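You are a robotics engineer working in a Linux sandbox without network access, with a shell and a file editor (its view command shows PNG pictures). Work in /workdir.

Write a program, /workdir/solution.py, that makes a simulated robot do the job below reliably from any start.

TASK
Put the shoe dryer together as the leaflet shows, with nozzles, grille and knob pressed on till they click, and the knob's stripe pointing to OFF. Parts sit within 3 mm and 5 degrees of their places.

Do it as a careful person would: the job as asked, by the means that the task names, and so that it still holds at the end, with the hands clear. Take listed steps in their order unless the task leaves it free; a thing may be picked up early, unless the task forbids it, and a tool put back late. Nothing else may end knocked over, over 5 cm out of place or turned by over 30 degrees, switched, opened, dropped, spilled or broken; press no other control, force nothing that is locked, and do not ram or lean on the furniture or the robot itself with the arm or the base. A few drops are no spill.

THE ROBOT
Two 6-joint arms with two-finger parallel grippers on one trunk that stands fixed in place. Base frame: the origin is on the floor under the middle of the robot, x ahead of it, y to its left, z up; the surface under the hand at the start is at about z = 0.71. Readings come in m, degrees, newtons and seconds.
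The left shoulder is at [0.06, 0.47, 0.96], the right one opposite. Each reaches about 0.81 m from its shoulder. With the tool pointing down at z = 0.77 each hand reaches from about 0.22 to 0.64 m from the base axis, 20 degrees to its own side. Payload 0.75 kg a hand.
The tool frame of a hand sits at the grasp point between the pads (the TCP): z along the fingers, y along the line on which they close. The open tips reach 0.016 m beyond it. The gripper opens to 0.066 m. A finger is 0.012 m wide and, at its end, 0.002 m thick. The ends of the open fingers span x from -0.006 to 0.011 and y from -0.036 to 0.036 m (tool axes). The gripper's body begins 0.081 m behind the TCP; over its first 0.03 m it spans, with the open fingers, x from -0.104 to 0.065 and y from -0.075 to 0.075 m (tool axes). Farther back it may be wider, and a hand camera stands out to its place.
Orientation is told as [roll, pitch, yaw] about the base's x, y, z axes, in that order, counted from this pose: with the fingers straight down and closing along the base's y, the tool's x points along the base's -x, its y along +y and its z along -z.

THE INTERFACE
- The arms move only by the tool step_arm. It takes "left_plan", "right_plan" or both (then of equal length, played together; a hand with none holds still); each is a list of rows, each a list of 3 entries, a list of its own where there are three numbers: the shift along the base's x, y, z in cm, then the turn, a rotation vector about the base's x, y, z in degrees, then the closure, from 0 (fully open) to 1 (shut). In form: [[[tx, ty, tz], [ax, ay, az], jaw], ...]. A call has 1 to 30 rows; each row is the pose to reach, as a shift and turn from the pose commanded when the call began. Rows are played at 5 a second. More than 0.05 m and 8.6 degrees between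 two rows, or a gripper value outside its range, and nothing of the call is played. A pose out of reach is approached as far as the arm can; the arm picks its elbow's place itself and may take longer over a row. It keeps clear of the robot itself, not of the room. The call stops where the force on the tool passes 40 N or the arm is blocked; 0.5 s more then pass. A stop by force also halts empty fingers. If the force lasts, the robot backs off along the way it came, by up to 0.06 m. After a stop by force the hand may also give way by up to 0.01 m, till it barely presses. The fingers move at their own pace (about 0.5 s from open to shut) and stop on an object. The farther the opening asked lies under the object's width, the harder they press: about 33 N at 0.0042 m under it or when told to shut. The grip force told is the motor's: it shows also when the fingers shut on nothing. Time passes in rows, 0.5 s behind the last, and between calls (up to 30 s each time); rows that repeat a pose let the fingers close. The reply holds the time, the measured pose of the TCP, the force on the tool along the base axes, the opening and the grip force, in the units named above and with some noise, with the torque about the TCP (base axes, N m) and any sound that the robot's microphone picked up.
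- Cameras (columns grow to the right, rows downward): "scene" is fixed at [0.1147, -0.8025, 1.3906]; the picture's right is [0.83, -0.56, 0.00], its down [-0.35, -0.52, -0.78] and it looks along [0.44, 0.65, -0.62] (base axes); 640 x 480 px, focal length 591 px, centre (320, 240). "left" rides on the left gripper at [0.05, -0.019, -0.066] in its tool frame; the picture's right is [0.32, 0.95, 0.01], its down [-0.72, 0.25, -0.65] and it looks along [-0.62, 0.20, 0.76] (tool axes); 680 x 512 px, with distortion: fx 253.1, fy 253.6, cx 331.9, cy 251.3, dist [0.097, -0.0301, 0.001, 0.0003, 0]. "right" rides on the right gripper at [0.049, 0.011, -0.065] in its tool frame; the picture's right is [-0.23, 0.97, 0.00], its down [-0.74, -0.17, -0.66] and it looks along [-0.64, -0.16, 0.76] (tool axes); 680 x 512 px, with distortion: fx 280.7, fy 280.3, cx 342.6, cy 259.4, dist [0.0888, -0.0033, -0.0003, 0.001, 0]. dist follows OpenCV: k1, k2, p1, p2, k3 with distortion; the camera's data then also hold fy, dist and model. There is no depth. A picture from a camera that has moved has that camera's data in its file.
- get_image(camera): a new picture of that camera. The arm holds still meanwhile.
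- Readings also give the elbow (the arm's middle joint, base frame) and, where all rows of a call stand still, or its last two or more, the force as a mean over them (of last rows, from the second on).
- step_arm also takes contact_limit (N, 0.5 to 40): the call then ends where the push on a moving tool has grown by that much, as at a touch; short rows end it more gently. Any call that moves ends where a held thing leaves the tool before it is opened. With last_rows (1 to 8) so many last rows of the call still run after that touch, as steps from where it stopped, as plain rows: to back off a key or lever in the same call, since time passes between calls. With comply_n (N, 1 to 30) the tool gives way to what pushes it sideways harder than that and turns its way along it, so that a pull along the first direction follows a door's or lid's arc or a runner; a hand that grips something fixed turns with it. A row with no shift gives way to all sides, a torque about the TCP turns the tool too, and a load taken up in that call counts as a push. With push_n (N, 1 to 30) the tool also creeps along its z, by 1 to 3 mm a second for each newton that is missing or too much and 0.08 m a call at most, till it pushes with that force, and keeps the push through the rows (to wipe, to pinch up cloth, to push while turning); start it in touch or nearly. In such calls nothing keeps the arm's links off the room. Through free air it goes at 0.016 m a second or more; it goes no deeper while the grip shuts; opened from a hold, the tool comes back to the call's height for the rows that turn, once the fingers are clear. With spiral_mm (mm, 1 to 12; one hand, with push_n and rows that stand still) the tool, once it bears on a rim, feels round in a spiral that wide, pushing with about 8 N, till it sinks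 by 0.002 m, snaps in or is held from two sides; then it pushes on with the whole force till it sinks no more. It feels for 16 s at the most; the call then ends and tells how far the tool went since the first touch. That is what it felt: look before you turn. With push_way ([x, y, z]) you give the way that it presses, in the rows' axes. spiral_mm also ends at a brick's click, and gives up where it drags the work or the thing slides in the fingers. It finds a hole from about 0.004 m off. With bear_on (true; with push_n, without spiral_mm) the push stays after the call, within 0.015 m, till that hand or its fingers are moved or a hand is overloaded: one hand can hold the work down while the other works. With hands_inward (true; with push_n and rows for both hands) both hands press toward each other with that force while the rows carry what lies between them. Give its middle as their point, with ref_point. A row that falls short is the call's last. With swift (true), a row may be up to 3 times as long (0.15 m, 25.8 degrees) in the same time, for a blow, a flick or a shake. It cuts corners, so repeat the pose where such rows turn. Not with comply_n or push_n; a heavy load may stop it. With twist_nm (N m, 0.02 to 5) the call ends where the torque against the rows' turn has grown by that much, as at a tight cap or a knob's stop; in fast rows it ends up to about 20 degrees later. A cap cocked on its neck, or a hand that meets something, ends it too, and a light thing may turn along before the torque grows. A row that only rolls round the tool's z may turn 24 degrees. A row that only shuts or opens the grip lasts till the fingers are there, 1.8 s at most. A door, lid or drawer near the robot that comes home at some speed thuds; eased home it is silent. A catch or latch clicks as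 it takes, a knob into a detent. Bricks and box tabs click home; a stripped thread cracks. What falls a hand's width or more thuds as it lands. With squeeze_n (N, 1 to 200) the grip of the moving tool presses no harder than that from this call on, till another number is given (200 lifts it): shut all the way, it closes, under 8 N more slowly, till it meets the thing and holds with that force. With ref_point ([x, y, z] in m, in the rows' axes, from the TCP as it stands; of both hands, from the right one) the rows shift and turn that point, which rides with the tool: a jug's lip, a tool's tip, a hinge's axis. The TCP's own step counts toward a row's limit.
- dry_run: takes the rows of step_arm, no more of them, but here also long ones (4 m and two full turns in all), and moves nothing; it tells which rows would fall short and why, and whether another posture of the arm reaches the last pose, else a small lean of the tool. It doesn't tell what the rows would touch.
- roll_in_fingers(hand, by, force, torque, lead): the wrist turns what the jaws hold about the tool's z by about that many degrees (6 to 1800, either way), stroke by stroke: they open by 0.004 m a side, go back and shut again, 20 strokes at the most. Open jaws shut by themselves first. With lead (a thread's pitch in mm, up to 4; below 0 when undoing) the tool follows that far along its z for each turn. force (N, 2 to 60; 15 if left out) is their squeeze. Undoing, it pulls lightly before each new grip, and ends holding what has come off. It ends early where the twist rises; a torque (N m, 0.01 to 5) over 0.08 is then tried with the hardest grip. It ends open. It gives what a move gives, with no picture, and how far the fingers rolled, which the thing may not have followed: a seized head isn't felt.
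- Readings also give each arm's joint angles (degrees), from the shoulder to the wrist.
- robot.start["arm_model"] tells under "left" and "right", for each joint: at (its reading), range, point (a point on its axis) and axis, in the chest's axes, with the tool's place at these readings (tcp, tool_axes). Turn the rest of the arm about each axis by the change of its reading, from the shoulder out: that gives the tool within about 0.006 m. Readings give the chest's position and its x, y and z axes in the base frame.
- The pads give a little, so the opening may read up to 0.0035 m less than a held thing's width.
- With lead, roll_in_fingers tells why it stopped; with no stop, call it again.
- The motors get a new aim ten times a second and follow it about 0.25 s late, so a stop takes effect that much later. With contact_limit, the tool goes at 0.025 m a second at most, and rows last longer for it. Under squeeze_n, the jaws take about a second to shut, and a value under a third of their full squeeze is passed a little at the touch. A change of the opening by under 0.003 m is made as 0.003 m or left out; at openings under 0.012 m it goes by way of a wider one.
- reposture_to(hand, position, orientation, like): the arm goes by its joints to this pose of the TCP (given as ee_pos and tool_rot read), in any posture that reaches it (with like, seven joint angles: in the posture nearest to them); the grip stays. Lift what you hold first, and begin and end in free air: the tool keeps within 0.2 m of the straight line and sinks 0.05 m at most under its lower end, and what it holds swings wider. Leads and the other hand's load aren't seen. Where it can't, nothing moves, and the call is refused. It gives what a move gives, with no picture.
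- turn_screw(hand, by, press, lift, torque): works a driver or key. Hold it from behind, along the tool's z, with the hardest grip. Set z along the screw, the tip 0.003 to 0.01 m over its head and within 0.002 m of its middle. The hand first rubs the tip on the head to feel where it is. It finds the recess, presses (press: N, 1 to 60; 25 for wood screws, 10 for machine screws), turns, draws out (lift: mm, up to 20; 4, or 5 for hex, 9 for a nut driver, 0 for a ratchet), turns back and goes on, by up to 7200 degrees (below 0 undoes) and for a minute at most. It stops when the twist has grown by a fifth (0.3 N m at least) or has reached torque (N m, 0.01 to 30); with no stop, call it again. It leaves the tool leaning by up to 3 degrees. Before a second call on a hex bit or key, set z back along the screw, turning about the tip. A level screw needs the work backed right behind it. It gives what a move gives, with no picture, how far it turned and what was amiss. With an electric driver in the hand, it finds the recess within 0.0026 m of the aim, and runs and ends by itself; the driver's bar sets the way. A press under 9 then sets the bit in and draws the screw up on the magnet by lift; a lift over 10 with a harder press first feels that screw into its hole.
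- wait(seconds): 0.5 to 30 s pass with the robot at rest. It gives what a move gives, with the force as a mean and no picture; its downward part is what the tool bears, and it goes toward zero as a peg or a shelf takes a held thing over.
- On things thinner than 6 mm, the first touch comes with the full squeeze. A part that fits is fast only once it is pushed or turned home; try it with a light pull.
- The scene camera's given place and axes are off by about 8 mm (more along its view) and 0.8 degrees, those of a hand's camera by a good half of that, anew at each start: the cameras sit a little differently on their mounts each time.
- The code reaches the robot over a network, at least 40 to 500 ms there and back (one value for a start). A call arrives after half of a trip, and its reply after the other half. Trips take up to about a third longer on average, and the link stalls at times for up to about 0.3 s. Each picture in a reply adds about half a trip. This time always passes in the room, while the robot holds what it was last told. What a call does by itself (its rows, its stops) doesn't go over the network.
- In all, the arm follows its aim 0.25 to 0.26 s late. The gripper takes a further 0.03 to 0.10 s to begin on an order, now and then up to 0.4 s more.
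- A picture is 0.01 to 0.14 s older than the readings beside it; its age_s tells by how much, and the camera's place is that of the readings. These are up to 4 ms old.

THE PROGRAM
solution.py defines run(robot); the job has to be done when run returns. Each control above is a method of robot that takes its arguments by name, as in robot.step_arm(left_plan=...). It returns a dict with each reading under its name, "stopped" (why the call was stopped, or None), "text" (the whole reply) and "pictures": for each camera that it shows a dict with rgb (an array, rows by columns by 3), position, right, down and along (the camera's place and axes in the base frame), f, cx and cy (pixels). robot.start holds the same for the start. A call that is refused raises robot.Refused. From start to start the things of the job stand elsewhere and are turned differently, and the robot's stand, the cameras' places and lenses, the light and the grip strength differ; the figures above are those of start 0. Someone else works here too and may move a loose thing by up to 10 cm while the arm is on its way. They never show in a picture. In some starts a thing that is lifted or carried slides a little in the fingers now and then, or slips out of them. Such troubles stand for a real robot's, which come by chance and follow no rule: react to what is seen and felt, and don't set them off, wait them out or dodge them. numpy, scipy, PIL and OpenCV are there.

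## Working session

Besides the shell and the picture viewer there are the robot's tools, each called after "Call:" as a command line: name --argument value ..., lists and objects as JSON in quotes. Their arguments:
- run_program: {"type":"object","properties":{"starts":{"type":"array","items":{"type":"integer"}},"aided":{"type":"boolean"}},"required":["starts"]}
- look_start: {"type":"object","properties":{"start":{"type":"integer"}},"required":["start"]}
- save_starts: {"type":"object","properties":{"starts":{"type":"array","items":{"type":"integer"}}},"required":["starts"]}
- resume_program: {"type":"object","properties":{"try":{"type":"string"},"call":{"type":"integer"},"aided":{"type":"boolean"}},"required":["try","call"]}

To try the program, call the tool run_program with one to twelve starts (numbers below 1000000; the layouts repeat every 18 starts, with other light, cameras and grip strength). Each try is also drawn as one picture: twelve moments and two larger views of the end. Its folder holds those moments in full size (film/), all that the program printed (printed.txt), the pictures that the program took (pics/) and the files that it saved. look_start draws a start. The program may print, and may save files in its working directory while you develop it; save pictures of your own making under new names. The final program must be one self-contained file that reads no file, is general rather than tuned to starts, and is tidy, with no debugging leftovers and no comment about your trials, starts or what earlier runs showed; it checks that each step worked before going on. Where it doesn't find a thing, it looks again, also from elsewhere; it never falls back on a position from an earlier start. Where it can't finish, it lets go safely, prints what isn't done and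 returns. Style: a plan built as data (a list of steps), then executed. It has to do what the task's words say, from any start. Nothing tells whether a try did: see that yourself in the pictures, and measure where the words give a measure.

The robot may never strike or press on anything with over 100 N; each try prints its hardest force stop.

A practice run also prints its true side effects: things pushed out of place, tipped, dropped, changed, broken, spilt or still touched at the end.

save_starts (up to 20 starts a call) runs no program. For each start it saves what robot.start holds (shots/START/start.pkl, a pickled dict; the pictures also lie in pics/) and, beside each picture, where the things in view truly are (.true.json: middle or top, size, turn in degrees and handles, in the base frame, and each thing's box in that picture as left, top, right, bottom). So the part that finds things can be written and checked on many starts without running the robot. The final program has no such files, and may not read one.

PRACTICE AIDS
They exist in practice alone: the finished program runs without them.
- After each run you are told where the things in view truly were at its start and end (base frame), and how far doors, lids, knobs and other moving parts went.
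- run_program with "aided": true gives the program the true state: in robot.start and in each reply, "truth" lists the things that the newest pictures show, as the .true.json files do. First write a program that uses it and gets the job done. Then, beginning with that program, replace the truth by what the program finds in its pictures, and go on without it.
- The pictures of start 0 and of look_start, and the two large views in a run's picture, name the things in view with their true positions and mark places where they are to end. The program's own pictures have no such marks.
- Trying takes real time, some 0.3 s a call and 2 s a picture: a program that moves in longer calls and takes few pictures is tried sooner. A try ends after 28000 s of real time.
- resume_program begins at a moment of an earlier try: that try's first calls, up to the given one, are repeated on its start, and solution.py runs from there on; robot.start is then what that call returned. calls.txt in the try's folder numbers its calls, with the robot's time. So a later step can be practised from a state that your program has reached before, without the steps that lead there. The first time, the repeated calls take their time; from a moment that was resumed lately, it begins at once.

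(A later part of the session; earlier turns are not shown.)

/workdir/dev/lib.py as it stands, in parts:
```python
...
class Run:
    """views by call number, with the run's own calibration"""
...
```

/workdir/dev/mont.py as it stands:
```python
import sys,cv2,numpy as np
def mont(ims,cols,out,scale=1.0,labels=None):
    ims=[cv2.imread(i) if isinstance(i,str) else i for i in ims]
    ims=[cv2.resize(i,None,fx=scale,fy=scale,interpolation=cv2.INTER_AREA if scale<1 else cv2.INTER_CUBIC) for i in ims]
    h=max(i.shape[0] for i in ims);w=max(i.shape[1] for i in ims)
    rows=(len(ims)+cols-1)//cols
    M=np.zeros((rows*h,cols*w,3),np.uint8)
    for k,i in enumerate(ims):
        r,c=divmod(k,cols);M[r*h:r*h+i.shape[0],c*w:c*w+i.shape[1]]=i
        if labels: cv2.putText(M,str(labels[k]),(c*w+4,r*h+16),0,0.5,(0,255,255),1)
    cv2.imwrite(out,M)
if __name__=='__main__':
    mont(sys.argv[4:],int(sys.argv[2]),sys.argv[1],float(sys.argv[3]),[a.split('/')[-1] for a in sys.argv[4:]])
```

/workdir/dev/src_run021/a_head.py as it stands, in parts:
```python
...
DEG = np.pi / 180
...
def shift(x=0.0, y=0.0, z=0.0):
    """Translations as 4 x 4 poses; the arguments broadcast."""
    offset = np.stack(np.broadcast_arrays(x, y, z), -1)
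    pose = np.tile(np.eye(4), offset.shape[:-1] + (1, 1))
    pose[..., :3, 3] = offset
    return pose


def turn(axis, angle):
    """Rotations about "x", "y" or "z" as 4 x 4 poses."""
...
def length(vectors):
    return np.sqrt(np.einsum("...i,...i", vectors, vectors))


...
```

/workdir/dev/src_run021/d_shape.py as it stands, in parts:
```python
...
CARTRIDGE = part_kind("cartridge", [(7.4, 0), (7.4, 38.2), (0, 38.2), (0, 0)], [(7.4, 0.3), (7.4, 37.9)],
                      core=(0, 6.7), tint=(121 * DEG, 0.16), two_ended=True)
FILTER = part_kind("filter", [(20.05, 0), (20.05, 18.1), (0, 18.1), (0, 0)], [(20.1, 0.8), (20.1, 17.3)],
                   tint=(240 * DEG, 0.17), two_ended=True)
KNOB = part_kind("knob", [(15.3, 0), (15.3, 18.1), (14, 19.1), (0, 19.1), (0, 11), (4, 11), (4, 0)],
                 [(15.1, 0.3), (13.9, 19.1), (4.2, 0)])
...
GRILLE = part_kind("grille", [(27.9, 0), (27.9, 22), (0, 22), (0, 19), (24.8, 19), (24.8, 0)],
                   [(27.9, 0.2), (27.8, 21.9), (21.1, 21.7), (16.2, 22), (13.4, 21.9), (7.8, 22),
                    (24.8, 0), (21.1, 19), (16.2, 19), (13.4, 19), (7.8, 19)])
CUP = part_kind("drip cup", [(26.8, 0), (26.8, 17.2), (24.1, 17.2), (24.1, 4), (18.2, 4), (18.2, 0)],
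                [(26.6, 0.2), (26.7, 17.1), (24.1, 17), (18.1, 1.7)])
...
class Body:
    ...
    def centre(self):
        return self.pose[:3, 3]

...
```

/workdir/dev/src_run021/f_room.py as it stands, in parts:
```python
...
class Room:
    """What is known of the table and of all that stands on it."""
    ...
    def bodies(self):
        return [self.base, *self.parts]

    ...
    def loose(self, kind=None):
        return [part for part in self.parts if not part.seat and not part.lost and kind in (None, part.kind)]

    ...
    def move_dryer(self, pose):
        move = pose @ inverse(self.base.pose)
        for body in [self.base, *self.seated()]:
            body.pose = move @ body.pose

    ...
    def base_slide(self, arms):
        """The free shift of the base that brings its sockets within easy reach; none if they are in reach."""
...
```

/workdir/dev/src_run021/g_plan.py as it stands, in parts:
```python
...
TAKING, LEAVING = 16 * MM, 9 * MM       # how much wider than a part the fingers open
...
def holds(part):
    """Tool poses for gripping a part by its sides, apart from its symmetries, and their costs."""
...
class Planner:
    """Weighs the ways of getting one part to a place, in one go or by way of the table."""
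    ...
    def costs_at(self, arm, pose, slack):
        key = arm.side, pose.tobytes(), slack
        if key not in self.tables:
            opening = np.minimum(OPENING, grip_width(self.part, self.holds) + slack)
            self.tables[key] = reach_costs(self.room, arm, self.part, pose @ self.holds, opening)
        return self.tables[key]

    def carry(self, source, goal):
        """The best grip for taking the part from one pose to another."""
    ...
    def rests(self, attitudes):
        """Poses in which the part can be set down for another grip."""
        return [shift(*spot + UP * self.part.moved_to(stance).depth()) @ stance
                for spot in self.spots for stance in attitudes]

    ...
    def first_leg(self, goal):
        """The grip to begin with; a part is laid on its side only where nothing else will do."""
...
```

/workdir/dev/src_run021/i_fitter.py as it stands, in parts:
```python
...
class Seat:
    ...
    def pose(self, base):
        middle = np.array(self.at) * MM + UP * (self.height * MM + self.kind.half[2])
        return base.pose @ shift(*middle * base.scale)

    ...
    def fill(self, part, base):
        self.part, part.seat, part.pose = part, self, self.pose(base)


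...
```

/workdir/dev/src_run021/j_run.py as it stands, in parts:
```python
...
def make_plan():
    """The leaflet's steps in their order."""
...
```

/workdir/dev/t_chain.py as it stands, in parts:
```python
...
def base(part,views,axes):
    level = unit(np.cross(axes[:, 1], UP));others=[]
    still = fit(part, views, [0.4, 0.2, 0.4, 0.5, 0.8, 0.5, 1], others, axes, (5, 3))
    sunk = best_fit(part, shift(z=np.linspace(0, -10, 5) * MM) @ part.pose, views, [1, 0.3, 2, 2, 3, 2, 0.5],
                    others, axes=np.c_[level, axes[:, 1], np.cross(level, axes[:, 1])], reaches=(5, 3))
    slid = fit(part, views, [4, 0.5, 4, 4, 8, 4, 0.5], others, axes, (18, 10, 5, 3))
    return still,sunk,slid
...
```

Call:
run_program --starts '[104,105,106,107,108,109,110,111,112,113,114,115]'

```text
start 104: the program ran to its end; ended at 1488 s after 676 calls; force stops 0; side effects: none; picture: runs/021_start104/film.png
truly, at the start (base frame, m): shoe dryer middle [0.485, -0.021, 0.752], turned -90.0 degrees; drip cup middle [0.403, 0.287, 0.728], turned 91.0 degrees; air pipe middle [0.571, 0.294, 0.777], turned -21.0 degrees; drip cup middle [0.486, 0.204, 0.728], turned -90.0 degrees; air pipe middle [0.566, 0.225, 0.777], turned -35.0 degrees; drip cup middle [0.483, -0.286, 0.728], turned -44.0 degrees; air pipe middle [0.6, -0.262, 0.777], turned 155.0 degrees; drip cup middle [0.354, -0.244, 0.728], turned -144.0 degrees; air pipe middle [0.561, -0.361, 0.777], turned 21.0 degrees; air filter middle [0.314, 0.29, 0.728], turned 61.0 degrees; scent cartridge middle [0.519, -0.381, 0.738], turned -173.0 degrees; air nozzle middle [0.402, 0.429, 0.729], turned 31.0 degrees; air nozzle middle [0.409, 0.204, 0.742], turned -90.0 degrees; air nozzle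 middle [0.429, -0.204, 0.737], turned 43.0 degrees; air nozzle middle [0.375, -0.297, 0.737], turned -57.0 degrees; filter grille middle [0.34, 0.204, 0.73], turned -90.0 degrees
truly, at the end (base frame, m): shoe dryer middle [0.485, -0.021, 0.752], turned -90.0 degrees; drip cup middle [0.523, 0.008, 0.775], turned -179.0 degrees; air pipe middle [0.522, 0.068, 0.824], turned -40.0 degrees; drip cup middle [0.522, 0.069, 0.775], turned -166.0 degrees; air pipe middle [0.523, 0.009, 0.824], turned -86.0 degrees; drip cup middle [0.523, -0.111, 0.775], turned -77.0 degrees; air pipe middle [0.523, -0.051, 0.824], turned 164.0 degrees; drip cup middle [0.523, -0.05, 0.775], turned -46.0 degrees; air pipe middle [0.524, -0.11, 0.824], turned 46.0 degrees; air filter middle [0.446, 0.05, 0.776], turned 164.0 degrees; scent cartridge middle [0.446, -0.022, 0.786], turned -90.0 degrees; air nozzle middle [0.523, -0.051, 0.892], turned 159.0 degrees; air nozzle middle [0.522, 0.068, 0.892], turned -29.0 degrees; air nozzle middle [0.524, -0.11, 0.892], turned -85.0 degrees; air nozzle middle [0.523, 0.009, 0.892], turned -161.0 degrees; filter grille middle [0.446, 0.051, 0.778], turned -158.0 degrees
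truly, parts that move: right desk drawer slides from 0 (shut) to 260 (open) mm: 0 at the start, 0 to 0 on the way, 0 at the end
The shoe dryer is assembled.

start 105: the program ran to its end; ended at 1343 s after 678 calls; force stops 0; side effects: none; picture: runs/021_start105/film.png
truly, at the start (base frame, m): shoe dryer middle [0.54, -0.13, 0.76], turned -92.0 degrees; drip cup middle [0.477, 0.223, 0.736], turned -164.0 degrees; air pipe middle [0.574, 0.197, 0.785], turned 156.0 degrees; drip cup middle [0.498, 0.1, 0.736], turned -89.0 degrees; air pipe middle [0.563, 0.104, 0.785], turned -71.0 degrees; drip cup middle [0.354, -0.284, 0.732], turned 45.0 degrees; air pipe middle [0.582, -0.32, 0.785], turned -112.0 degrees; drip cup middle [0.323, -0.372, 0.733], turned 50.0 degrees; air pipe middle [0.602, -0.466, 0.785], turned -60.0 degrees; air filter middle [0.308, 0.167, 0.733], turned 26.0 degrees; scent cartridge middle [0.391, -0.426, 0.746], turned 49.0 degrees; air nozzle middle [0.424, 0.339, 0.737], turned 159.0 degrees; air nozzle middle [0.424, 0.099, 0.75], turned -89.0 degrees; air nozzle middle [0.505, -0.376, 0.745], turned -102.0 degrees; air nozzle middle [0.444, -0.47, 0.745], turned 12.0 degrees; filter grille middle [0.356, 0.099, 0.738], turned -89.0 degrees
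truly, at the end (base frame, m): shoe dryer middle [0.539, -0.131, 0.76], turned -92.0 degrees; drip cup middle [0.578, -0.162, 0.784], turned 128.0 degrees; air pipe middle [0.577, -0.162, 0.833], turned 103.0 degrees; drip cup middle [0.576, -0.222, 0.784], turned -108.0 degrees; air pipe middle [0.581, -0.041, 0.833], turned -150.0 degrees; drip cup middle [0.578, -0.102, 0.784], turned -28.0 degrees; air pipe middle [0.579, -0.102, 0.833], turned -64.0 degrees; drip cup middle [0.581, -0.042, 0.784], turned -80.0 degrees; air pipe middle [0.576, -0.222, 0.833], turned -43.0 degrees; air filter middle [0.502, -0.056, 0.784], turned 152.0 degrees; scent cartridge middle [0.501, -0.13, 0.795], turned 88.0 degrees; air nozzle middle [0.581, -0.041, 0.901], turned 114.0 degrees; air nozzle middle [0.579, -0.102, 0.901], turned -119.0 degrees; air nozzle middle [0.576, -0.222, 0.902], turned 155.0 degrees; air nozzle middle [0.578, -0.162, 0.902], turned 169.0 degrees; filter grille middle [0.502, -0.057, 0.786], turned -104.0 degrees
The shoe dryer is assembled.

start 106: the program ran to its end; ended at 1491 s after 698 calls; force stops 0; side effects: none; picture: runs/021_start106/film.png
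truly, at the start (base frame, m): shoe dryer middle [0.504, -0.163, 0.753], turned -84.0 degrees; drip cup middle [0.453, 0.259, 0.725], turned 12.0 degrees; air pipe middle [0.562, 0.169, 0.777], turned 116.0 degrees; drip cup middle [0.482, 0.058, 0.729], turned -84.0 degrees; air pipe middle [0.579, 0.072, 0.777], turned -167.0 degrees; drip cup middle [0.377, -0.493, 0.729], turned -35.0 degrees; air pipe middle [0.613, -0.367, 0.777], turned -145.0 degrees; drip cup middle [0.528, -0.546, 0.729], turned 136.0 degrees; air pipe middle [0.628, -0.526, 0.777], turned 63.0 degrees; air filter middle [0.325, 0.231, 0.727], turned -21.0 degrees; scent cartridge middle [0.378, -0.379, 0.739], turned 82.0 degrees; air nozzle middle [0.366, 0.119, 0.738], turned -13.0 degrees; air nozzle middle [0.406, 0.05, 0.743], turned -84.0 degrees; air nozzle middle [0.528, -0.388, 0.738], turned 99.0 degrees; air nozzle middle [0.449, -0.312, 0.731], turned 146.0 degrees; filter grille middle [0.336, 0.043, 0.731], turned -84.0 degrees
truly, at the end (base frame, m): shoe dryer middle [0.504, -0.163, 0.753], turned -84.0 degrees; drip cup middle [0.532, -0.071, 0.776], turned -139.0 degrees; air pipe middle [0.533, -0.071, 0.825], turned 152.0 degrees; drip cup middle [0.539, -0.131, 0.776], turned -95.0 degrees; air pipe middle [0.545, -0.189, 0.825], turned 146.0 degrees; drip cup middle [0.552, -0.247, 0.776], turned 122.0 degrees; air pipe middle [0.552, -0.247, 0.825], turned -142.0 degrees; drip cup middle [0.545, -0.188, 0.776], turned -121.0 degrees; air pipe middle [0.539, -0.13, 0.825], turned 99.0 degrees; air filter middle [0.458, -0.096, 0.777], turned 157.0 degrees; scent cartridge middle [0.466, -0.168, 0.787], turned 97.0 degrees; air nozzle middle [0.533, -0.071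, 0.892], turned 96.0 degrees; air nozzle middle [0.539, -0.13, 0.892], turned -51.0 degrees; air nozzle middle [0.545, -0.189, 0.892], turned 165.0 degrees; air nozzle middle [0.552, -0.247, 0.892], turned 176.0 degrees; filter grille middle [0.459, -0.096, 0.779], turned -98.0 degrees
The shoe dryer is assembled.

start 107: the program ran to its end; ended at 1589 s after 659 calls; force stops 0; side effects: none; picture: runs/021_start107/film.png
truly, at the start (base frame, m): shoe dryer middle [0.466, -0.021, 0.752], turned -83.0 degrees; drip cup middle [0.268, 0.383, 0.723], turned 5.0 degrees; air pipe middle [0.512, 0.306, 0.776], turned 141.0 degrees; drip cup middle [0.44, 0.203, 0.727], turned -83.0 degrees; air pipe middle [0.513, 0.211, 0.776], turned 162.0 degrees; drip cup middle [0.515, -0.267, 0.727], turned 106.0 degrees; air pipe middle [0.628, -0.255, 0.776], turned -80.0 degrees; drip cup middle [0.488, -0.358, 0.727], turned 65.0 degrees; air pipe middle [0.581, -0.379, 0.776], turned 47.0 degrees; air filter middle [0.44, 0.35, 0.728], turned 46.0 degrees; scent cartridge middle [0.384, -0.192, 0.738], turned -157.0 degrees; air nozzle middle [0.336, 0.36, 0.737], turned -149.0 degrees; air nozzle middle [0.366, 0.194, 0.741], turned -83.0 degrees; air nozzle middle [0.351, -0.353, 0.737], turned -37.0 degrees; air nozzle middle [0.504, -0.195, 0.737], turned -133.0 degrees; filter grille middle [0.298, 0.186, 0.729], turned -83.0 degrees
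truly, at the end (base frame, m): shoe dryer middle [0.466, -0.021, 0.752], turned -83.0 degrees; drip cup middle [0.5, 0.014, 0.775], turned 149.0 degrees; air pipe middle [0.494, 0.073, 0.824], turned 114.0 degrees; drip cup middle [0.495, 0.072, 0.775], turned -88.0 degrees; air pipe middle [0.501, 0.013, 0.824], turned 120.0 degrees; drip cup middle [0.514, -0.104, 0.775], turned 121.0 degrees; air pipe middle [0.508, -0.046, 0.824], turned -64.0 degrees; drip cup middle [0.508, -0.046, 0.775], turned 54.0 degrees; air pipe middle [0.514, -0.105, 0.824], turned 81.0 degrees; air filter middle [0.42, 0.047, 0.776], turned 148.0 degrees; scent cartridge middle [0.427, -0.025, 0.786], turned 97.0 degrees; air nozzle middle [0.494, 0.073, 0.892], turned 91.0 degrees; air nozzle middle [0.501, 0.013, 0.892], turned 32.0 degrees; air nozzle middle [0.508, -0.046, 0.892], turned 170.0 degrees; air nozzle middle [0.514, -0.105, 0.892], turned -71.0 degrees; filter grille middle [0.419, 0.047, 0.778], turned -61.0 degrees
The shoe dryer is assembled.

start 108: the program ran to its end; ended at 2905 s after 1214 calls; force stops 0; side effects: none; picture: runs/021_start108/film.png
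truly, at the start (base frame, m): shoe dryer middle [0.504, -0.095, 0.751], turned -97.0 degrees; drip cup middle [0.449, 0.268, 0.726], turned -179.0 degrees; air pipe middle [0.61, 0.242, 0.775], turned 161.0 degrees; drip cup middle [0.53, 0.129, 0.726], turned -97.0 degrees; air pipe middle [0.608, 0.137, 0.775], turned -27.0 degrees; drip cup middle [0.386, -0.299, 0.726], turned 83.0 degrees; air pipe middle [0.529, -0.303, 0.775], turned 141.0 degrees; drip cup middle [0.421, -0.433, 0.726], turned -29.0 degrees; air pipe middle [0.5, -0.446, 0.775], turned -88.0 degrees; air filter middle [0.5, 0.382, 0.719], turned 154.0 degrees; scent cartridge middle [0.325, -0.299, 0.737], turned -166.0 degrees; air nozzle middle [0.366, 0.3, 0.728], turned 84.0 degrees; air nozzle middle [0.462, 0.137, 0.74], turned -97.0 degrees; air nozzle middle [0.37, -0.401, 0.736], turned -171.0 degrees; air nozzle middle [0.303, -0.389, 0.736], turned 25.0 degrees; filter grille middle [0.4, 0.145, 0.729], turned -97.0 degrees
truly, at the end (base frame, m): shoe dryer middle [0.558, -0.119, 0.751], turned -98.0 degrees; drip cup middle [0.584, -0.211, 0.773], turned 97.0 degrees; air pipe middle [0.61, 0.242, 0.775], turned 161.0 degrees; drip cup middle [0.53, 0.129, 0.726], turned -97.0 degrees; air pipe middle [0.403, -0.058, 0.767], turned -57.0 degrees; drip cup middle [0.592, -0.152, 0.773], turned 15.0 degrees; air pipe middle [0.529, -0.303, 0.775], turned 141.0 degrees; drip cup middle [0.6, -0.094, 0.773], turned 87.0 degrees; air pipe middle [0.501, -0.446, 0.775], turned -88.0 degrees; air filter middle [0.53, -0.044, 0.774], turned 131.0 degrees; scent cartridge middle [0.52, -0.114, 0.784], turned 82.0 degrees; air nozzle middle [0.366, 0.3, 0.728], turned 84.0 degrees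; air nozzle middle [0.376, 0.123, 0.74], turned -97.0 degrees; air nozzle middle [0.371, -0.405, 0.736], turned -80.0 degrees; air nozzle middle [0.304, -0.391, 0.736], turned -57.0 degrees; filter grille middle [0.53, -0.043, 0.776], turned 160.0 degrees
Setback: the pictures of the base don't agree
Setback: no drip cup within reach was found
Setback: no drip cup within reach was found
Setback: no drip cup within reach was found
Setback: no drip cup within reach was found
Setback: no drip cup within reach was found
Setback: no drip cup within reach was found
Setback: no drip cup within reach was found
Setback: no drip cup within reach was found
Setback: no drip cup within reach was found
Setback: no drip cup within reach was found
Not done: drip cups round the sockets; air pipes into the sockets; nozzles onto the pipes; look the dryer over

start 109: the program ran to its end; ended at 2068 s after 785 calls; force stops 0; side effects: none; picture: runs/021_start109/film.png
truly, at the start (base frame, m): shoe dryer middle [0.47, 0.004, 0.746], turned -88.0 degrees; drip cup middle [0.46, 0.356, 0.722], turned -60.0 degrees; air pipe middle [0.534, 0.363, 0.77], turned -117.0 degrees; drip cup middle [0.462, 0.23, 0.722], turned -88.0 degrees; air pipe middle [0.526, 0.208, 0.77], turned 97.0 degrees; drip cup middle [0.491, -0.17, 0.722], turned -173.0 degrees; air pipe middle [0.543, -0.219, 0.77], turned 87.0 degrees; drip cup middle [0.448, -0.243, 0.722], turned 22.0 degrees; air pipe middle [0.58, -0.294, 0.77], turned -121.0 degrees; air filter middle [0.455, 0.415, 0.719], turned 34.0 degrees; scent cartridge middle [0.363, -0.29, 0.732], turned 120.0 degrees; air nozzle middle [0.327, 0.453, 0.723], turned -44.0 degrees; air nozzle middle [0.392, 0.228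, 0.736], turned -88.0 degrees; air nozzle middle [0.342, -0.128, 0.723], turned -9.0 degrees; air nozzle middle [0.366, -0.353, 0.731], turned -146.0 degrees; filter grille middle [0.328, 0.225, 0.724], turned -88.0 degrees
truly, at the end (base frame, m): shoe dryer middle [0.531, 0.027, 0.746], turned -83.0 degrees; drip cup middle [0.564, 0.061, 0.769], turned -151.0 degrees; air pipe middle [0.557, 0.119, 0.817], turned -126.0 degrees; drip cup middle [0.558, 0.119, 0.769], turned -142.0 degrees; air pipe middle [0.565, 0.061, 0.817], turned 118.0 degrees; drip cup middle [0.58, -0.055, 0.769], turned -77.0 degrees; air pipe middle [0.58, -0.055, 0.817], turned 46.0 degrees; drip cup middle [0.572, 0.004, 0.769], turned -17.0 degrees; air pipe middle [0.572, 0.003, 0.817], turned -176.0 degrees; air filter middle [0.485, 0.093, 0.769], turned -53.0 degrees; scent cartridge middle [0.493, 0.022, 0.78], turned -82.0 degrees; air nozzle middle [0.565, 0.061, 0.883], turned 99.0 degrees; air nozzle middle [0.557, 0.119, 0.884], turned -20.0 degrees; air nozzle middle [0.572, 0.003, 0.883], turned -161.0 degrees; air nozzle middle [0.58, -0.055, 0.883], turned -83.0 degrees; filter grille middle [0.484, 0.093, 0.771], turned -173.0 degrees
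Setback: the pictures of the base don't agree
The shoe dryer is assembled.

start 110: the program ran to its end; ended at 1472 s after 701 calls; force stops 0; side effects: none; picture: runs/021_start110/film.png
truly, at the start (base frame, m): shoe dryer middle [0.515, -0.08, 0.753], turned -86.0 degrees; drip cup middle [0.468, 0.257, 0.729], turned -69.0 degrees; air pipe middle [0.567, 0.286, 0.776], turned 53.0 degrees; drip cup middle [0.499, 0.147, 0.729], turned -86.0 degrees; air pipe middle [0.583, 0.164, 0.776], turned 134.0 degrees; drip cup middle [0.463, -0.325, 0.729], turned -115.0 degrees; air pipe middle [0.608, -0.299, 0.776], turned -118.0 degrees; drip cup middle [0.337, -0.214, 0.721], turned -80.0 degrees; air pipe middle [0.638, -0.38, 0.776], turned 148.0 degrees; air filter middle [0.4, 0.218, 0.729], turned -166.0 degrees; scent cartridge middle [0.356, -0.37, 0.735], turned -164.0 degrees; air nozzle middle [0.405, 0.294, 0.738], turned -171.0 degrees; air nozzle middle [0.428, 0.142, 0.743], turned -86.0 degrees; air nozzle middle [0.479, -0.225, 0.73], turned -7.0 degrees; air nozzle middle [0.454, -0.419, 0.738], turned 0.0 degrees; filter grille middle [0.362, 0.137, 0.731], turned -86.0 degrees
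truly, at the end (base frame, m): shoe dryer middle [0.515, -0.08, 0.753], turned -86.0 degrees; drip cup middle [0.547, 0.008, 0.775], turned 147.0 degrees; air pipe middle [0.55, -0.049, 0.823], turned -41.0 degrees; drip cup middle [0.551, -0.048, 0.775], turned -154.0 degrees; air pipe middle [0.546, 0.009, 0.823], turned 148.0 degrees; drip cup middle [0.554, -0.106, 0.775], turned -142.0 degrees; air pipe middle [0.554, -0.106, 0.823], turned -97.0 degrees; drip cup middle [0.559, -0.163, 0.775], turned 96.0 degrees; air pipe middle [0.558, -0.164, 0.823], turned 170.0 degrees; air filter middle [0.473, -0.013, 0.776], turned 106.0 degrees; scent cartridge middle [0.478, -0.083, 0.785], turned 93.0 degrees; air nozzle middle [0.55, -0.049, 0.888], turned 122.0 degrees; air nozzle middle [0.547, 0.008, 0.888], turned -11.0 degrees; air nozzle middle [0.558, -0.164, 0.888], turned -92.0 degrees; air nozzle middle [0.555, -0.106, 0.888], turned -171.0 degrees; filter grille middle [0.473, -0.013, 0.778], turned -24.0 degrees
The shoe dryer is assembled.

start 111: the program ran to its end; ended at 1424 s after 653 calls; force stops 0; side effects: none; picture: runs/021_start111/film.png
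truly, at the start (base frame, m): shoe dryer middle [0.478, -0.035, 0.745], turned -89.0 degrees; drip cup middle [0.426, 0.271, 0.719], turned 23.0 degrees; air pipe middle [0.573, 0.303, 0.769], turned 153.0 degrees; drip cup middle [0.475, 0.188, 0.719], turned -89.0 degrees; air pipe middle [0.554, 0.2, 0.769], turned -129.0 degrees; drip cup middle [0.298, -0.208, 0.716], turned -164.0 degrees; air pipe middle [0.581, -0.265, 0.769], turned 89.0 degrees; drip cup middle [0.507, -0.345, 0.719], turned 64.0 degrees; air pipe middle [0.58, -0.376, 0.769], turned 164.0 degrees; air filter middle [0.332, 0.263, 0.719], turned -153.0 degrees; scent cartridge middle [0.277, -0.348, 0.71], turned 135.0 degrees; air nozzle middle [0.304, 0.334, 0.729], turned -153.0 degrees; air nozzle middle [0.401, 0.187, 0.734], turned -89.0 degrees; air nozzle middle [0.331, -0.293, 0.729], turned -5.0 degrees; air nozzle middle [0.408, -0.348, 0.729], turned -8.0 degrees; filter grille middle [0.334, 0.186, 0.721], turned -89.0 degrees
truly, at the end (base frame, m): shoe dryer middle [0.478, -0.034, 0.745], turned -89.0 degrees; drip cup middle [0.517, -0.004, 0.768], turned 60.0 degrees; air pipe middle [0.517, -0.004, 0.819], turned 156.0 degrees; drip cup middle [0.515, 0.057, 0.768], turned -152.0 degrees; air pipe middle [0.516, 0.058, 0.819], turned -138.0 degrees; drip cup middle [0.517, -0.064, 0.768], turned 74.0 degrees; air pipe middle [0.518, -0.125, 0.819], turned 100.0 degrees; drip cup middle [0.519, -0.125, 0.768], turned 77.0 degrees; air pipe middle [0.518, -0.065, 0.819], turned -170.0 degrees; air filter middle [0.438, 0.04, 0.769], turned 90.0 degrees; scent cartridge middle [0.439, -0.035, 0.779], turned 91.0 degrees; air nozzle middle [0.517, -0.004, 0.887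], turned 168.0 degrees; air nozzle middle [0.516, 0.058, 0.887], turned -31.0 degrees; air nozzle middle [0.519, -0.125, 0.888], turned -78.0 degrees; air nozzle middle [0.518, -0.065, 0.887], turned 174.0 degrees; filter grille middle [0.437, 0.039, 0.771], turned -160.0 degrees
The shoe dryer is assembled.

start 112: the program ran to its end; ended at 1949 s after 823 calls; force stops 0; side effects: black polish was pushed out of place; picture: runs/021_start112/film.png
truly, at the start (base frame, m): shoe dryer middle [0.556, -0.096, 0.75], turned -84.0 degrees; drip cup middle [0.432, 0.281, 0.725], turned 179.0 degrees; air pipe middle [0.599, 0.275, 0.775], turned -97.0 degrees; drip cup middle [0.531, 0.125, 0.725], turned -84.0 degrees; air pipe middle [0.627, 0.14, 0.775], turned -151.0 degrees; drip cup middle [0.604, -0.329, 0.725], turned 8.0 degrees; air pipe middle [0.662, -0.321, 0.775], turned 32.0 degrees; drip cup middle [0.435, -0.265, 0.725], turned -121.0 degrees; air pipe middle [0.652, -0.435, 0.775], turned 86.0 degrees; air filter middle [0.419, 0.193, 0.725], turned -130.0 degrees; scent cartridge middle [0.443, -0.35, 0.735], turned 51.0 degrees; air nozzle middle [0.317, 0.315, 0.726], turned -171.0 degrees; air nozzle middle [0.563, 0.335, 0.726], turned 87.0 degrees; air nozzle middle [0.597, -0.424, 0.734], turned -50.0 degrees; air nozzle middle [0.529, -0.434, 0.739], turned 8.0 degrees; filter grille middle [0.396, 0.11, 0.727], turned -84.0 degrees
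truly, at the end (base frame, m): shoe dryer middle [0.557, -0.096, 0.75], turned -84.0 degrees; drip cup middle [0.585, 0.001, 0.773], turned -127.0 degrees; air pipe middle [0.606, -0.182, 0.824], turned 166.0 degrees; drip cup middle [0.606, -0.183, 0.773], turned -132.0 degrees; air pipe middle [0.586, 0.0, 0.824], turned 164.0 degrees; drip cup middle [0.6, -0.121, 0.773], turned 12.0 degrees; air pipe middle [0.592, -0.061, 0.824], turned 27.0 degrees; drip cup middle [0.592, -0.061, 0.773], turned -24.0 degrees; air pipe middle [0.599, -0.122, 0.824], turned 90.0 degrees; air filter middle [0.509, -0.027, 0.774], turned -67.0 degrees; scent cartridge middle [0.517, -0.1, 0.784], turned -84.0 degrees; air nozzle middle [0.586, 0.0, 0.893], turned 117.0 degrees; air nozzle middle [0.599, -0.122, 0.893], turned 175.0 degrees; air nozzle middle [0.592, -0.061, 0.893], turned 159.0 degrees; air nozzle middle [0.606, -0.182, 0.893], turned -21.0 degrees; filter grille middle [0.509, -0.026, 0.776], turned 179.0 degrees
Setback: the knob is no longer where it was
Setback: the fingers did not get round the nozzle
Setback: the fingers did not get round the nozzle
The shoe dryer is assembled.

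start 113: the program ran to its end; ended at 1386 s after 664 calls; force stops 0; side effects: none; picture: runs/021_start113/film.png
truly, at the start (base frame, m): shoe dryer middle [0.497, -0.068, 0.757], turned -94.0 degrees; drip cup middle [0.396, 0.254, 0.733], turned -172.0 degrees; air pipe middle [0.618, 0.237, 0.782], turned -86.0 degrees; drip cup middle [0.514, 0.158, 0.733], turned -94.0 degrees; air pipe middle [0.591, 0.166, 0.782], turned 117.0 degrees; drip cup middle [0.287, -0.349, 0.733], turned 173.0 degrees; air pipe middle [0.545, -0.301, 0.782], turned -10.0 degrees; drip cup middle [0.416, -0.393, 0.733], turned 66.0 degrees; air pipe middle [0.532, -0.375, 0.782], turned -163.0 degrees; air filter middle [0.329, 0.327, 0.729], turned -167.0 degrees; scent cartridge middle [0.295, -0.219, 0.743], turned -101.0 degrees; air nozzle middle [0.431, 0.414, 0.734], turned -157.0 degrees; air nozzle middle [0.438, 0.164, 0.747], turned -94.0 degrees; air nozzle middle [0.443, -0.242, 0.742], turned -168.0 degrees; air nozzle middle [0.358, -0.354, 0.747], turned -96.0 degrees; filter grille middle [0.368, 0.169, 0.735], turned -94.0 degrees
truly, at the end (base frame, m): shoe dryer middle [0.496, -0.069, 0.757], turned -94.0 degrees; drip cup middle [0.536, -0.041, 0.78], turned 116.0 degrees; air pipe middle [0.54, 0.019, 0.829], turned -136.0 degrees; drip cup middle [0.54, 0.018, 0.78], turned -155.0 degrees; air pipe middle [0.536, -0.042, 0.829], turned 61.0 degrees; drip cup middle [0.532, -0.102, 0.78], turned 39.0 degrees; air pipe middle [0.533, -0.101, 0.829], turned -9.0 degrees; drip cup middle [0.528, -0.161, 0.78], turned -145.0 degrees; air pipe middle [0.528, -0.161, 0.829], turned -145.0 degrees; air filter middle [0.462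, 0.006, 0.781], turned -59.0 degrees; scent cartridge middle [0.457, -0.066, 0.791], turned 87.0 degrees; air nozzle middle [0.536, -0.042, 0.897], turned 155.0 degrees; air nozzle middle [0.54, 0.019, 0.897], turned 171.0 degrees; air nozzle middle [0.533, -0.101, 0.897], turned -126.0 degrees; air nozzle middle [0.528, -0.161, 0.897], turned 149.0 degrees; filter grille middle [0.462, 0.006, 0.783], turned -154.0 degrees
The shoe dryer is assembled.

start 114: the program ran to its end; ended at 1668 s after 785 calls; force stops 0; side effects: none; picture: runs/021_start114/film.png
truly, at the start (base frame, m): shoe dryer middle [0.459, -0.177, 0.75], turned -96.0 degrees; drip cup middle [0.478, 0.211, 0.724], turned -82.0 degrees; air pipe middle [0.555, 0.14, 0.774], turned 73.0 degrees; drip cup middle [0.48, 0.048, 0.724], turned -96.0 degrees; air pipe middle [0.558, 0.022, 0.774], turned -149.0 degrees; drip cup middle [0.271, -0.287, 0.716], turned -19.0 degrees; air pipe middle [0.508, -0.394, 0.774], turned -174.0 degrees; drip cup middle [0.46, -0.493, 0.724], turned -62.0 degrees; air pipe middle [0.525, -0.504, 0.774], turned 90.0 degrees; air filter middle [0.309, 0.197, 0.72], turned -56.0 degrees; scent cartridge middle [0.238, -0.413, 0.722], turned 7.0 degrees; air nozzle middle [0.344, 0.314, 0.726], turned -165.0 degrees; air nozzle middle [0.411, 0.055, 0.739], turned -96.0 degrees; air nozzle middle [0.392, -0.456, 0.734], turned -176.0 degrees; air nozzle middle [0.306, -0.459, 0.734], turned 157.0 degrees; filter grille middle [0.347, 0.061, 0.726], turned -96.0 degrees
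truly, at the end (base frame, m): shoe dryer middle [0.459, -0.177, 0.75], turned -96.0 degrees; drip cup middle [0.501, -0.15, 0.773], turned -80.0 degrees; air pipe middle [0.507, -0.089, 0.824], turned 105.0 degrees; drip cup middle [0.507, -0.089, 0.773], turned 131.0 degrees; air pipe middle [0.502, -0.15, 0.824], turned -121.0 degrees; drip cup middle [0.495, -0.212, 0.773], turned -37.0 degrees; air pipe middle [0.495, -0.212, 0.824], turned -151.0 degrees; drip cup middle [0.489, -0.273, 0.773], turned -147.0 degrees; air pipe middle [0.489, -0.273, 0.824], turned 117.0 degrees; air filter middle [0.426, -0.099, 0.774], turned 20.0 degrees; scent cartridge middle [0.419, -0.174, 0.784], turned 85.0 degrees; air nozzle middle [0.507, -0.089, 0.894], turned 115.0 degrees; air nozzle middle [0.495, -0.212, 0.894], turned -88.0 degrees; air nozzle middle [0.489, -0.273, 0.894], turned -97.0 degrees; air nozzle middle [0.502, -0.15, 0.894], turned 128.0 degrees; filter grille middle [0.427, -0.099, 0.776], turned -72.0 degrees
Setback: the nozzle is no longer where it was
The shoe dryer is assembled.

start 115: the program ran to its end; ended at 1447 s after 648 calls; force stops 0; side effects: none; picture: runs/021_start115/film.png
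truly, at the start (base frame, m): shoe dryer middle [0.474, -0.06, 0.745], turned -87.0 degrees; drip cup middle [0.287, 0.388, 0.713], turned -64.0 degrees; air pipe middle [0.523, 0.272, 0.768], turned 29.0 degrees; drip cup middle [0.461, 0.166, 0.72], turned -87.0 degrees; air pipe middle [0.548, 0.181, 0.768], turned -166.0 degrees; drip cup middle [0.446, -0.231, 0.72], turned -173.0 degrees; air pipe middle [0.582, -0.269, 0.768], turned 44.0 degrees; drip cup middle [0.509, -0.376, 0.72], turned -80.0 degrees; air pipe middle [0.561, -0.41, 0.768], turned -33.0 degrees; air filter middle [0.407, 0.396, 0.713], turned -76.0 degrees; scent cartridge middle [0.44, -0.349, 0.731], turned 177.0 degrees; air nozzle middle [0.315, 0.235, 0.73], turned 74.0 degrees; air nozzle middle [0.392, 0.163, 0.734], turned -87.0 degrees; air nozzle middle [0.359, -0.267, 0.73], turned -86.0 degrees; air nozzle middle [0.301, -0.277, 0.722], turned 180.0 degrees; filter grille middle [0.329, 0.159, 0.723], turned -87.0 degrees
truly, at the end (base frame, m): shoe dryer middle [0.474, -0.06, 0.745], turned -87.0 degrees; drip cup middle [0.507, 0.03, 0.767], turned 120.0 degrees; air pipe middle [0.507, 0.029, 0.815], turned -26.0 degrees; drip cup middle [0.513, -0.087, 0.767], turned -29.0 degrees; air pipe middle [0.51, -0.029, 0.815], turned 141.0 degrees; air pipe middle [0.513, -0.087, 0.815], turned 60.0 degrees; drip cup middle [0.509, -0.029, 0.767], turned 23.0 degrees; air filter middle [0.434, 0.008, 0.768], turned -38.0 degrees; scent cartridge middle [0.437, -0.062, 0.778], turned -87.0 degrees; air nozzle middle [0.51, -0.029, 0.881], turned 170.0 degrees; air nozzle middle [0.507, 0.029, 0.881], turned -32.0 degrees; air nozzle middle [0.516, -0.145, 0.881], turned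 -90.0 degrees; filter grille middle [0.433, 0.008, 0.77], turned -151.0 degrees; timer knob middle [0.436, -0.132, 0.769], turned -87.0 degrees; bar of soap middle [0.473, 0.562, 0.729], turned -96.0 degrees; soap dish middle [0.47, 0.555, 0.716], turned -101.0 degrees
The shoe dryer is assembled.
```

```bash
cd /workdir; ls runs/021_start112 runs/021_start112/film; ls runs/021_start112/pics | tail -3; python - <<'E'
import cv2,numpy as np
I=[cv2.imread(f'/workdir/runs/021_start{n}/film.png')[600:,40:600] for n in(108,112,115)]
cv2.imwrite('/tmp/a.png',np.hstack(I))
E
```

```text
runs/021_start112:
calls.txt
film
film.png
pics
printed.txt
solution.py

runs/021_start112/film:
00_0s.png
01_52s.png
02_89s.png
03_209s.png
04_296s.png
05_456s.png
06_633s.png
07_928s.png
08_1095s.png
09_1348s.png
10_1587s.png
11_1949s.png
879_right.png
882_right.json
882_right.png
```

View /tmp/a.png

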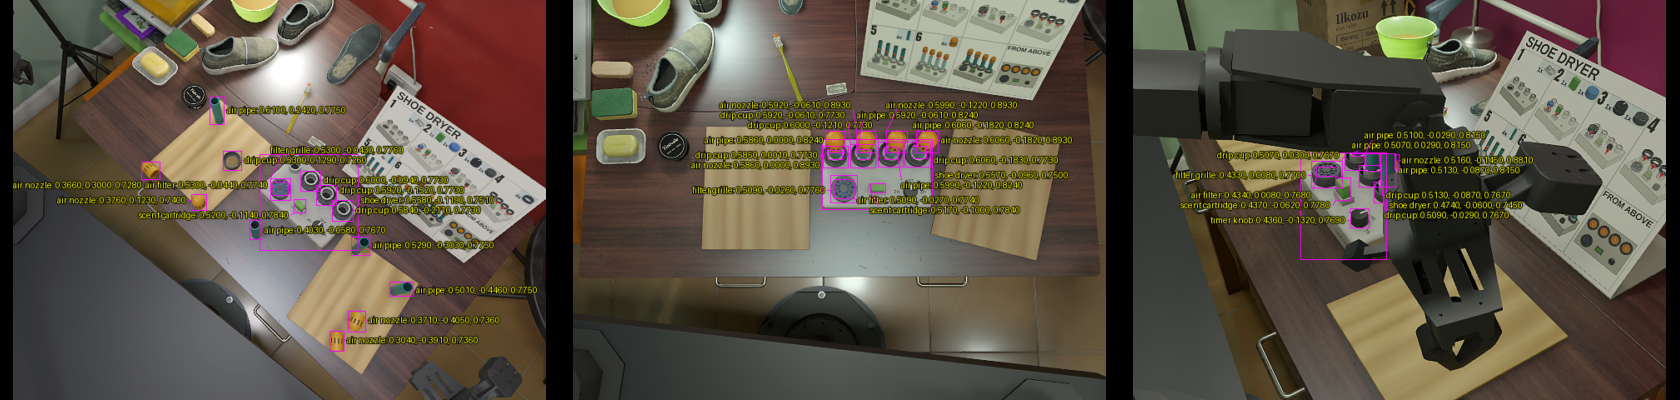

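```bash
cd /workdir && python - <<'E'
import cv2,numpy as np,glob
F=sorted(glob.glob('/workdir/runs/021_start112/film/*'))
I=[cv2.resize(cv2.imread(F[k])[110:230,60:200],None,fx=3,fy=3,interpolation=cv2.INTER_CUBIC) for k in(0,8,11)]
P=sorted(glob.glob('/workdir/runs/021_start115/pics/*.png'),key=lambda f:int(f.split('/')[-1].split('_')[0]))[-3:]
J=[cv2.resize(cv2.imread(f)[60:420,130:550],(420,360)) for f in P]
cv2.imwrite('/tmp/a.png',np.vstack([np.hstack(I),np.hstack(J)]))
E
cat > dev/t_108.py <<'E'
from lib import *
r=Run('020_start90');K=[k for k in r.K if k[1]=='room'][-1][2]
room=Room(r.base);room.parts=r.bodies[1:];room.boards,room.flat,room.clutter=K[2:5];arms=list(r.arms.values())
room.move_dryer(shift(.054,-.024)@room.base.pose@turn('z',-1*DEG))
plan=make_plan()
for st in plan:
    for seat in st.seats:
        if seat.kind in(CARTRIDGE,FILTER,KNOB,GRILLE): seat.fill(room.loose(seat.kind)[0],room.base)
seats=[st.seats for st in plan if st.seats and st.seats[0].kind is CUP][0]
cup=min(room.loose(CUP),key=lambda b:length(b.centre[:2]-[.53,.13]))
for s,c in zip(seats[:3],[c for c in room.loose(CUP) if c is not cup]): s.fill(c,room.base)
goal=seats[3].pose(room.base);print(goal[:3,3],[length((goal[:3,3]-a.shoulder)[:2]) for a in arms],room.base_slide(arms))
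P=Planner(room,arms,cup)
for a in arms: print(a.side,'put',P.costs_at(a,goal,LEAVING).min(),'take',P.costs_at(a,cup.pose,TAKING).min())
print(P.first_leg(goal).cost,np.array(P.spots)*100)
put=P.costs_at(arms[1],goal,LEAVING).min(0);print([(round(np.arccos(-h[2,2])/DEG),round(c,1)) for h,c in zip(P.holds[0],put) if np.isfinite(c)])
for rest in P.rests(P.stance_sets[0]): print(rest[:3,3]*100,P.carry(cup.pose,rest).cost,P.carry(rest,goal).cost)
E
python dev/t_108.py
```

```text
[ 0.62 -0.04  0.77] [np.float64(0.7531675441774068), np.float64(0.7059029914824897)] [ 0.00  0.00  0.00]
left put inf take 0.2762802346335865
right put inf take inf
inf [[ 34.90   0.40  71.07]
 [ 41.20   0.40  71.07]
 [ 34.90  -5.90  71.07]
 [ 41.20  -5.90  71.07]
 [ 34.90 -12.20  71.07]
 [ 34.90 -18.50  71.07]
 [ 41.20 -12.20  71.07]
 [ 38.50  13.00  71.87]]
[]
[ 34.90   0.40  71.93] 0.32025252594565085 inf
[ 41.20   0.40  71.93] 0.46606909912066957 inf
[34.90 -5.90 71.93] 0.6457070711364816 inf
[41.20 -5.90 71.93] 1.4269523873767853 inf
[ 34.90 -12.20  71.93] 2.617942859719136 inf
[ 34.90 -18.50  71.93] inf inf
[ 41.20 -12.20  71.93] inf inf
[ 38.50  13.00  72.73] 0.33778466347789465 inf
```

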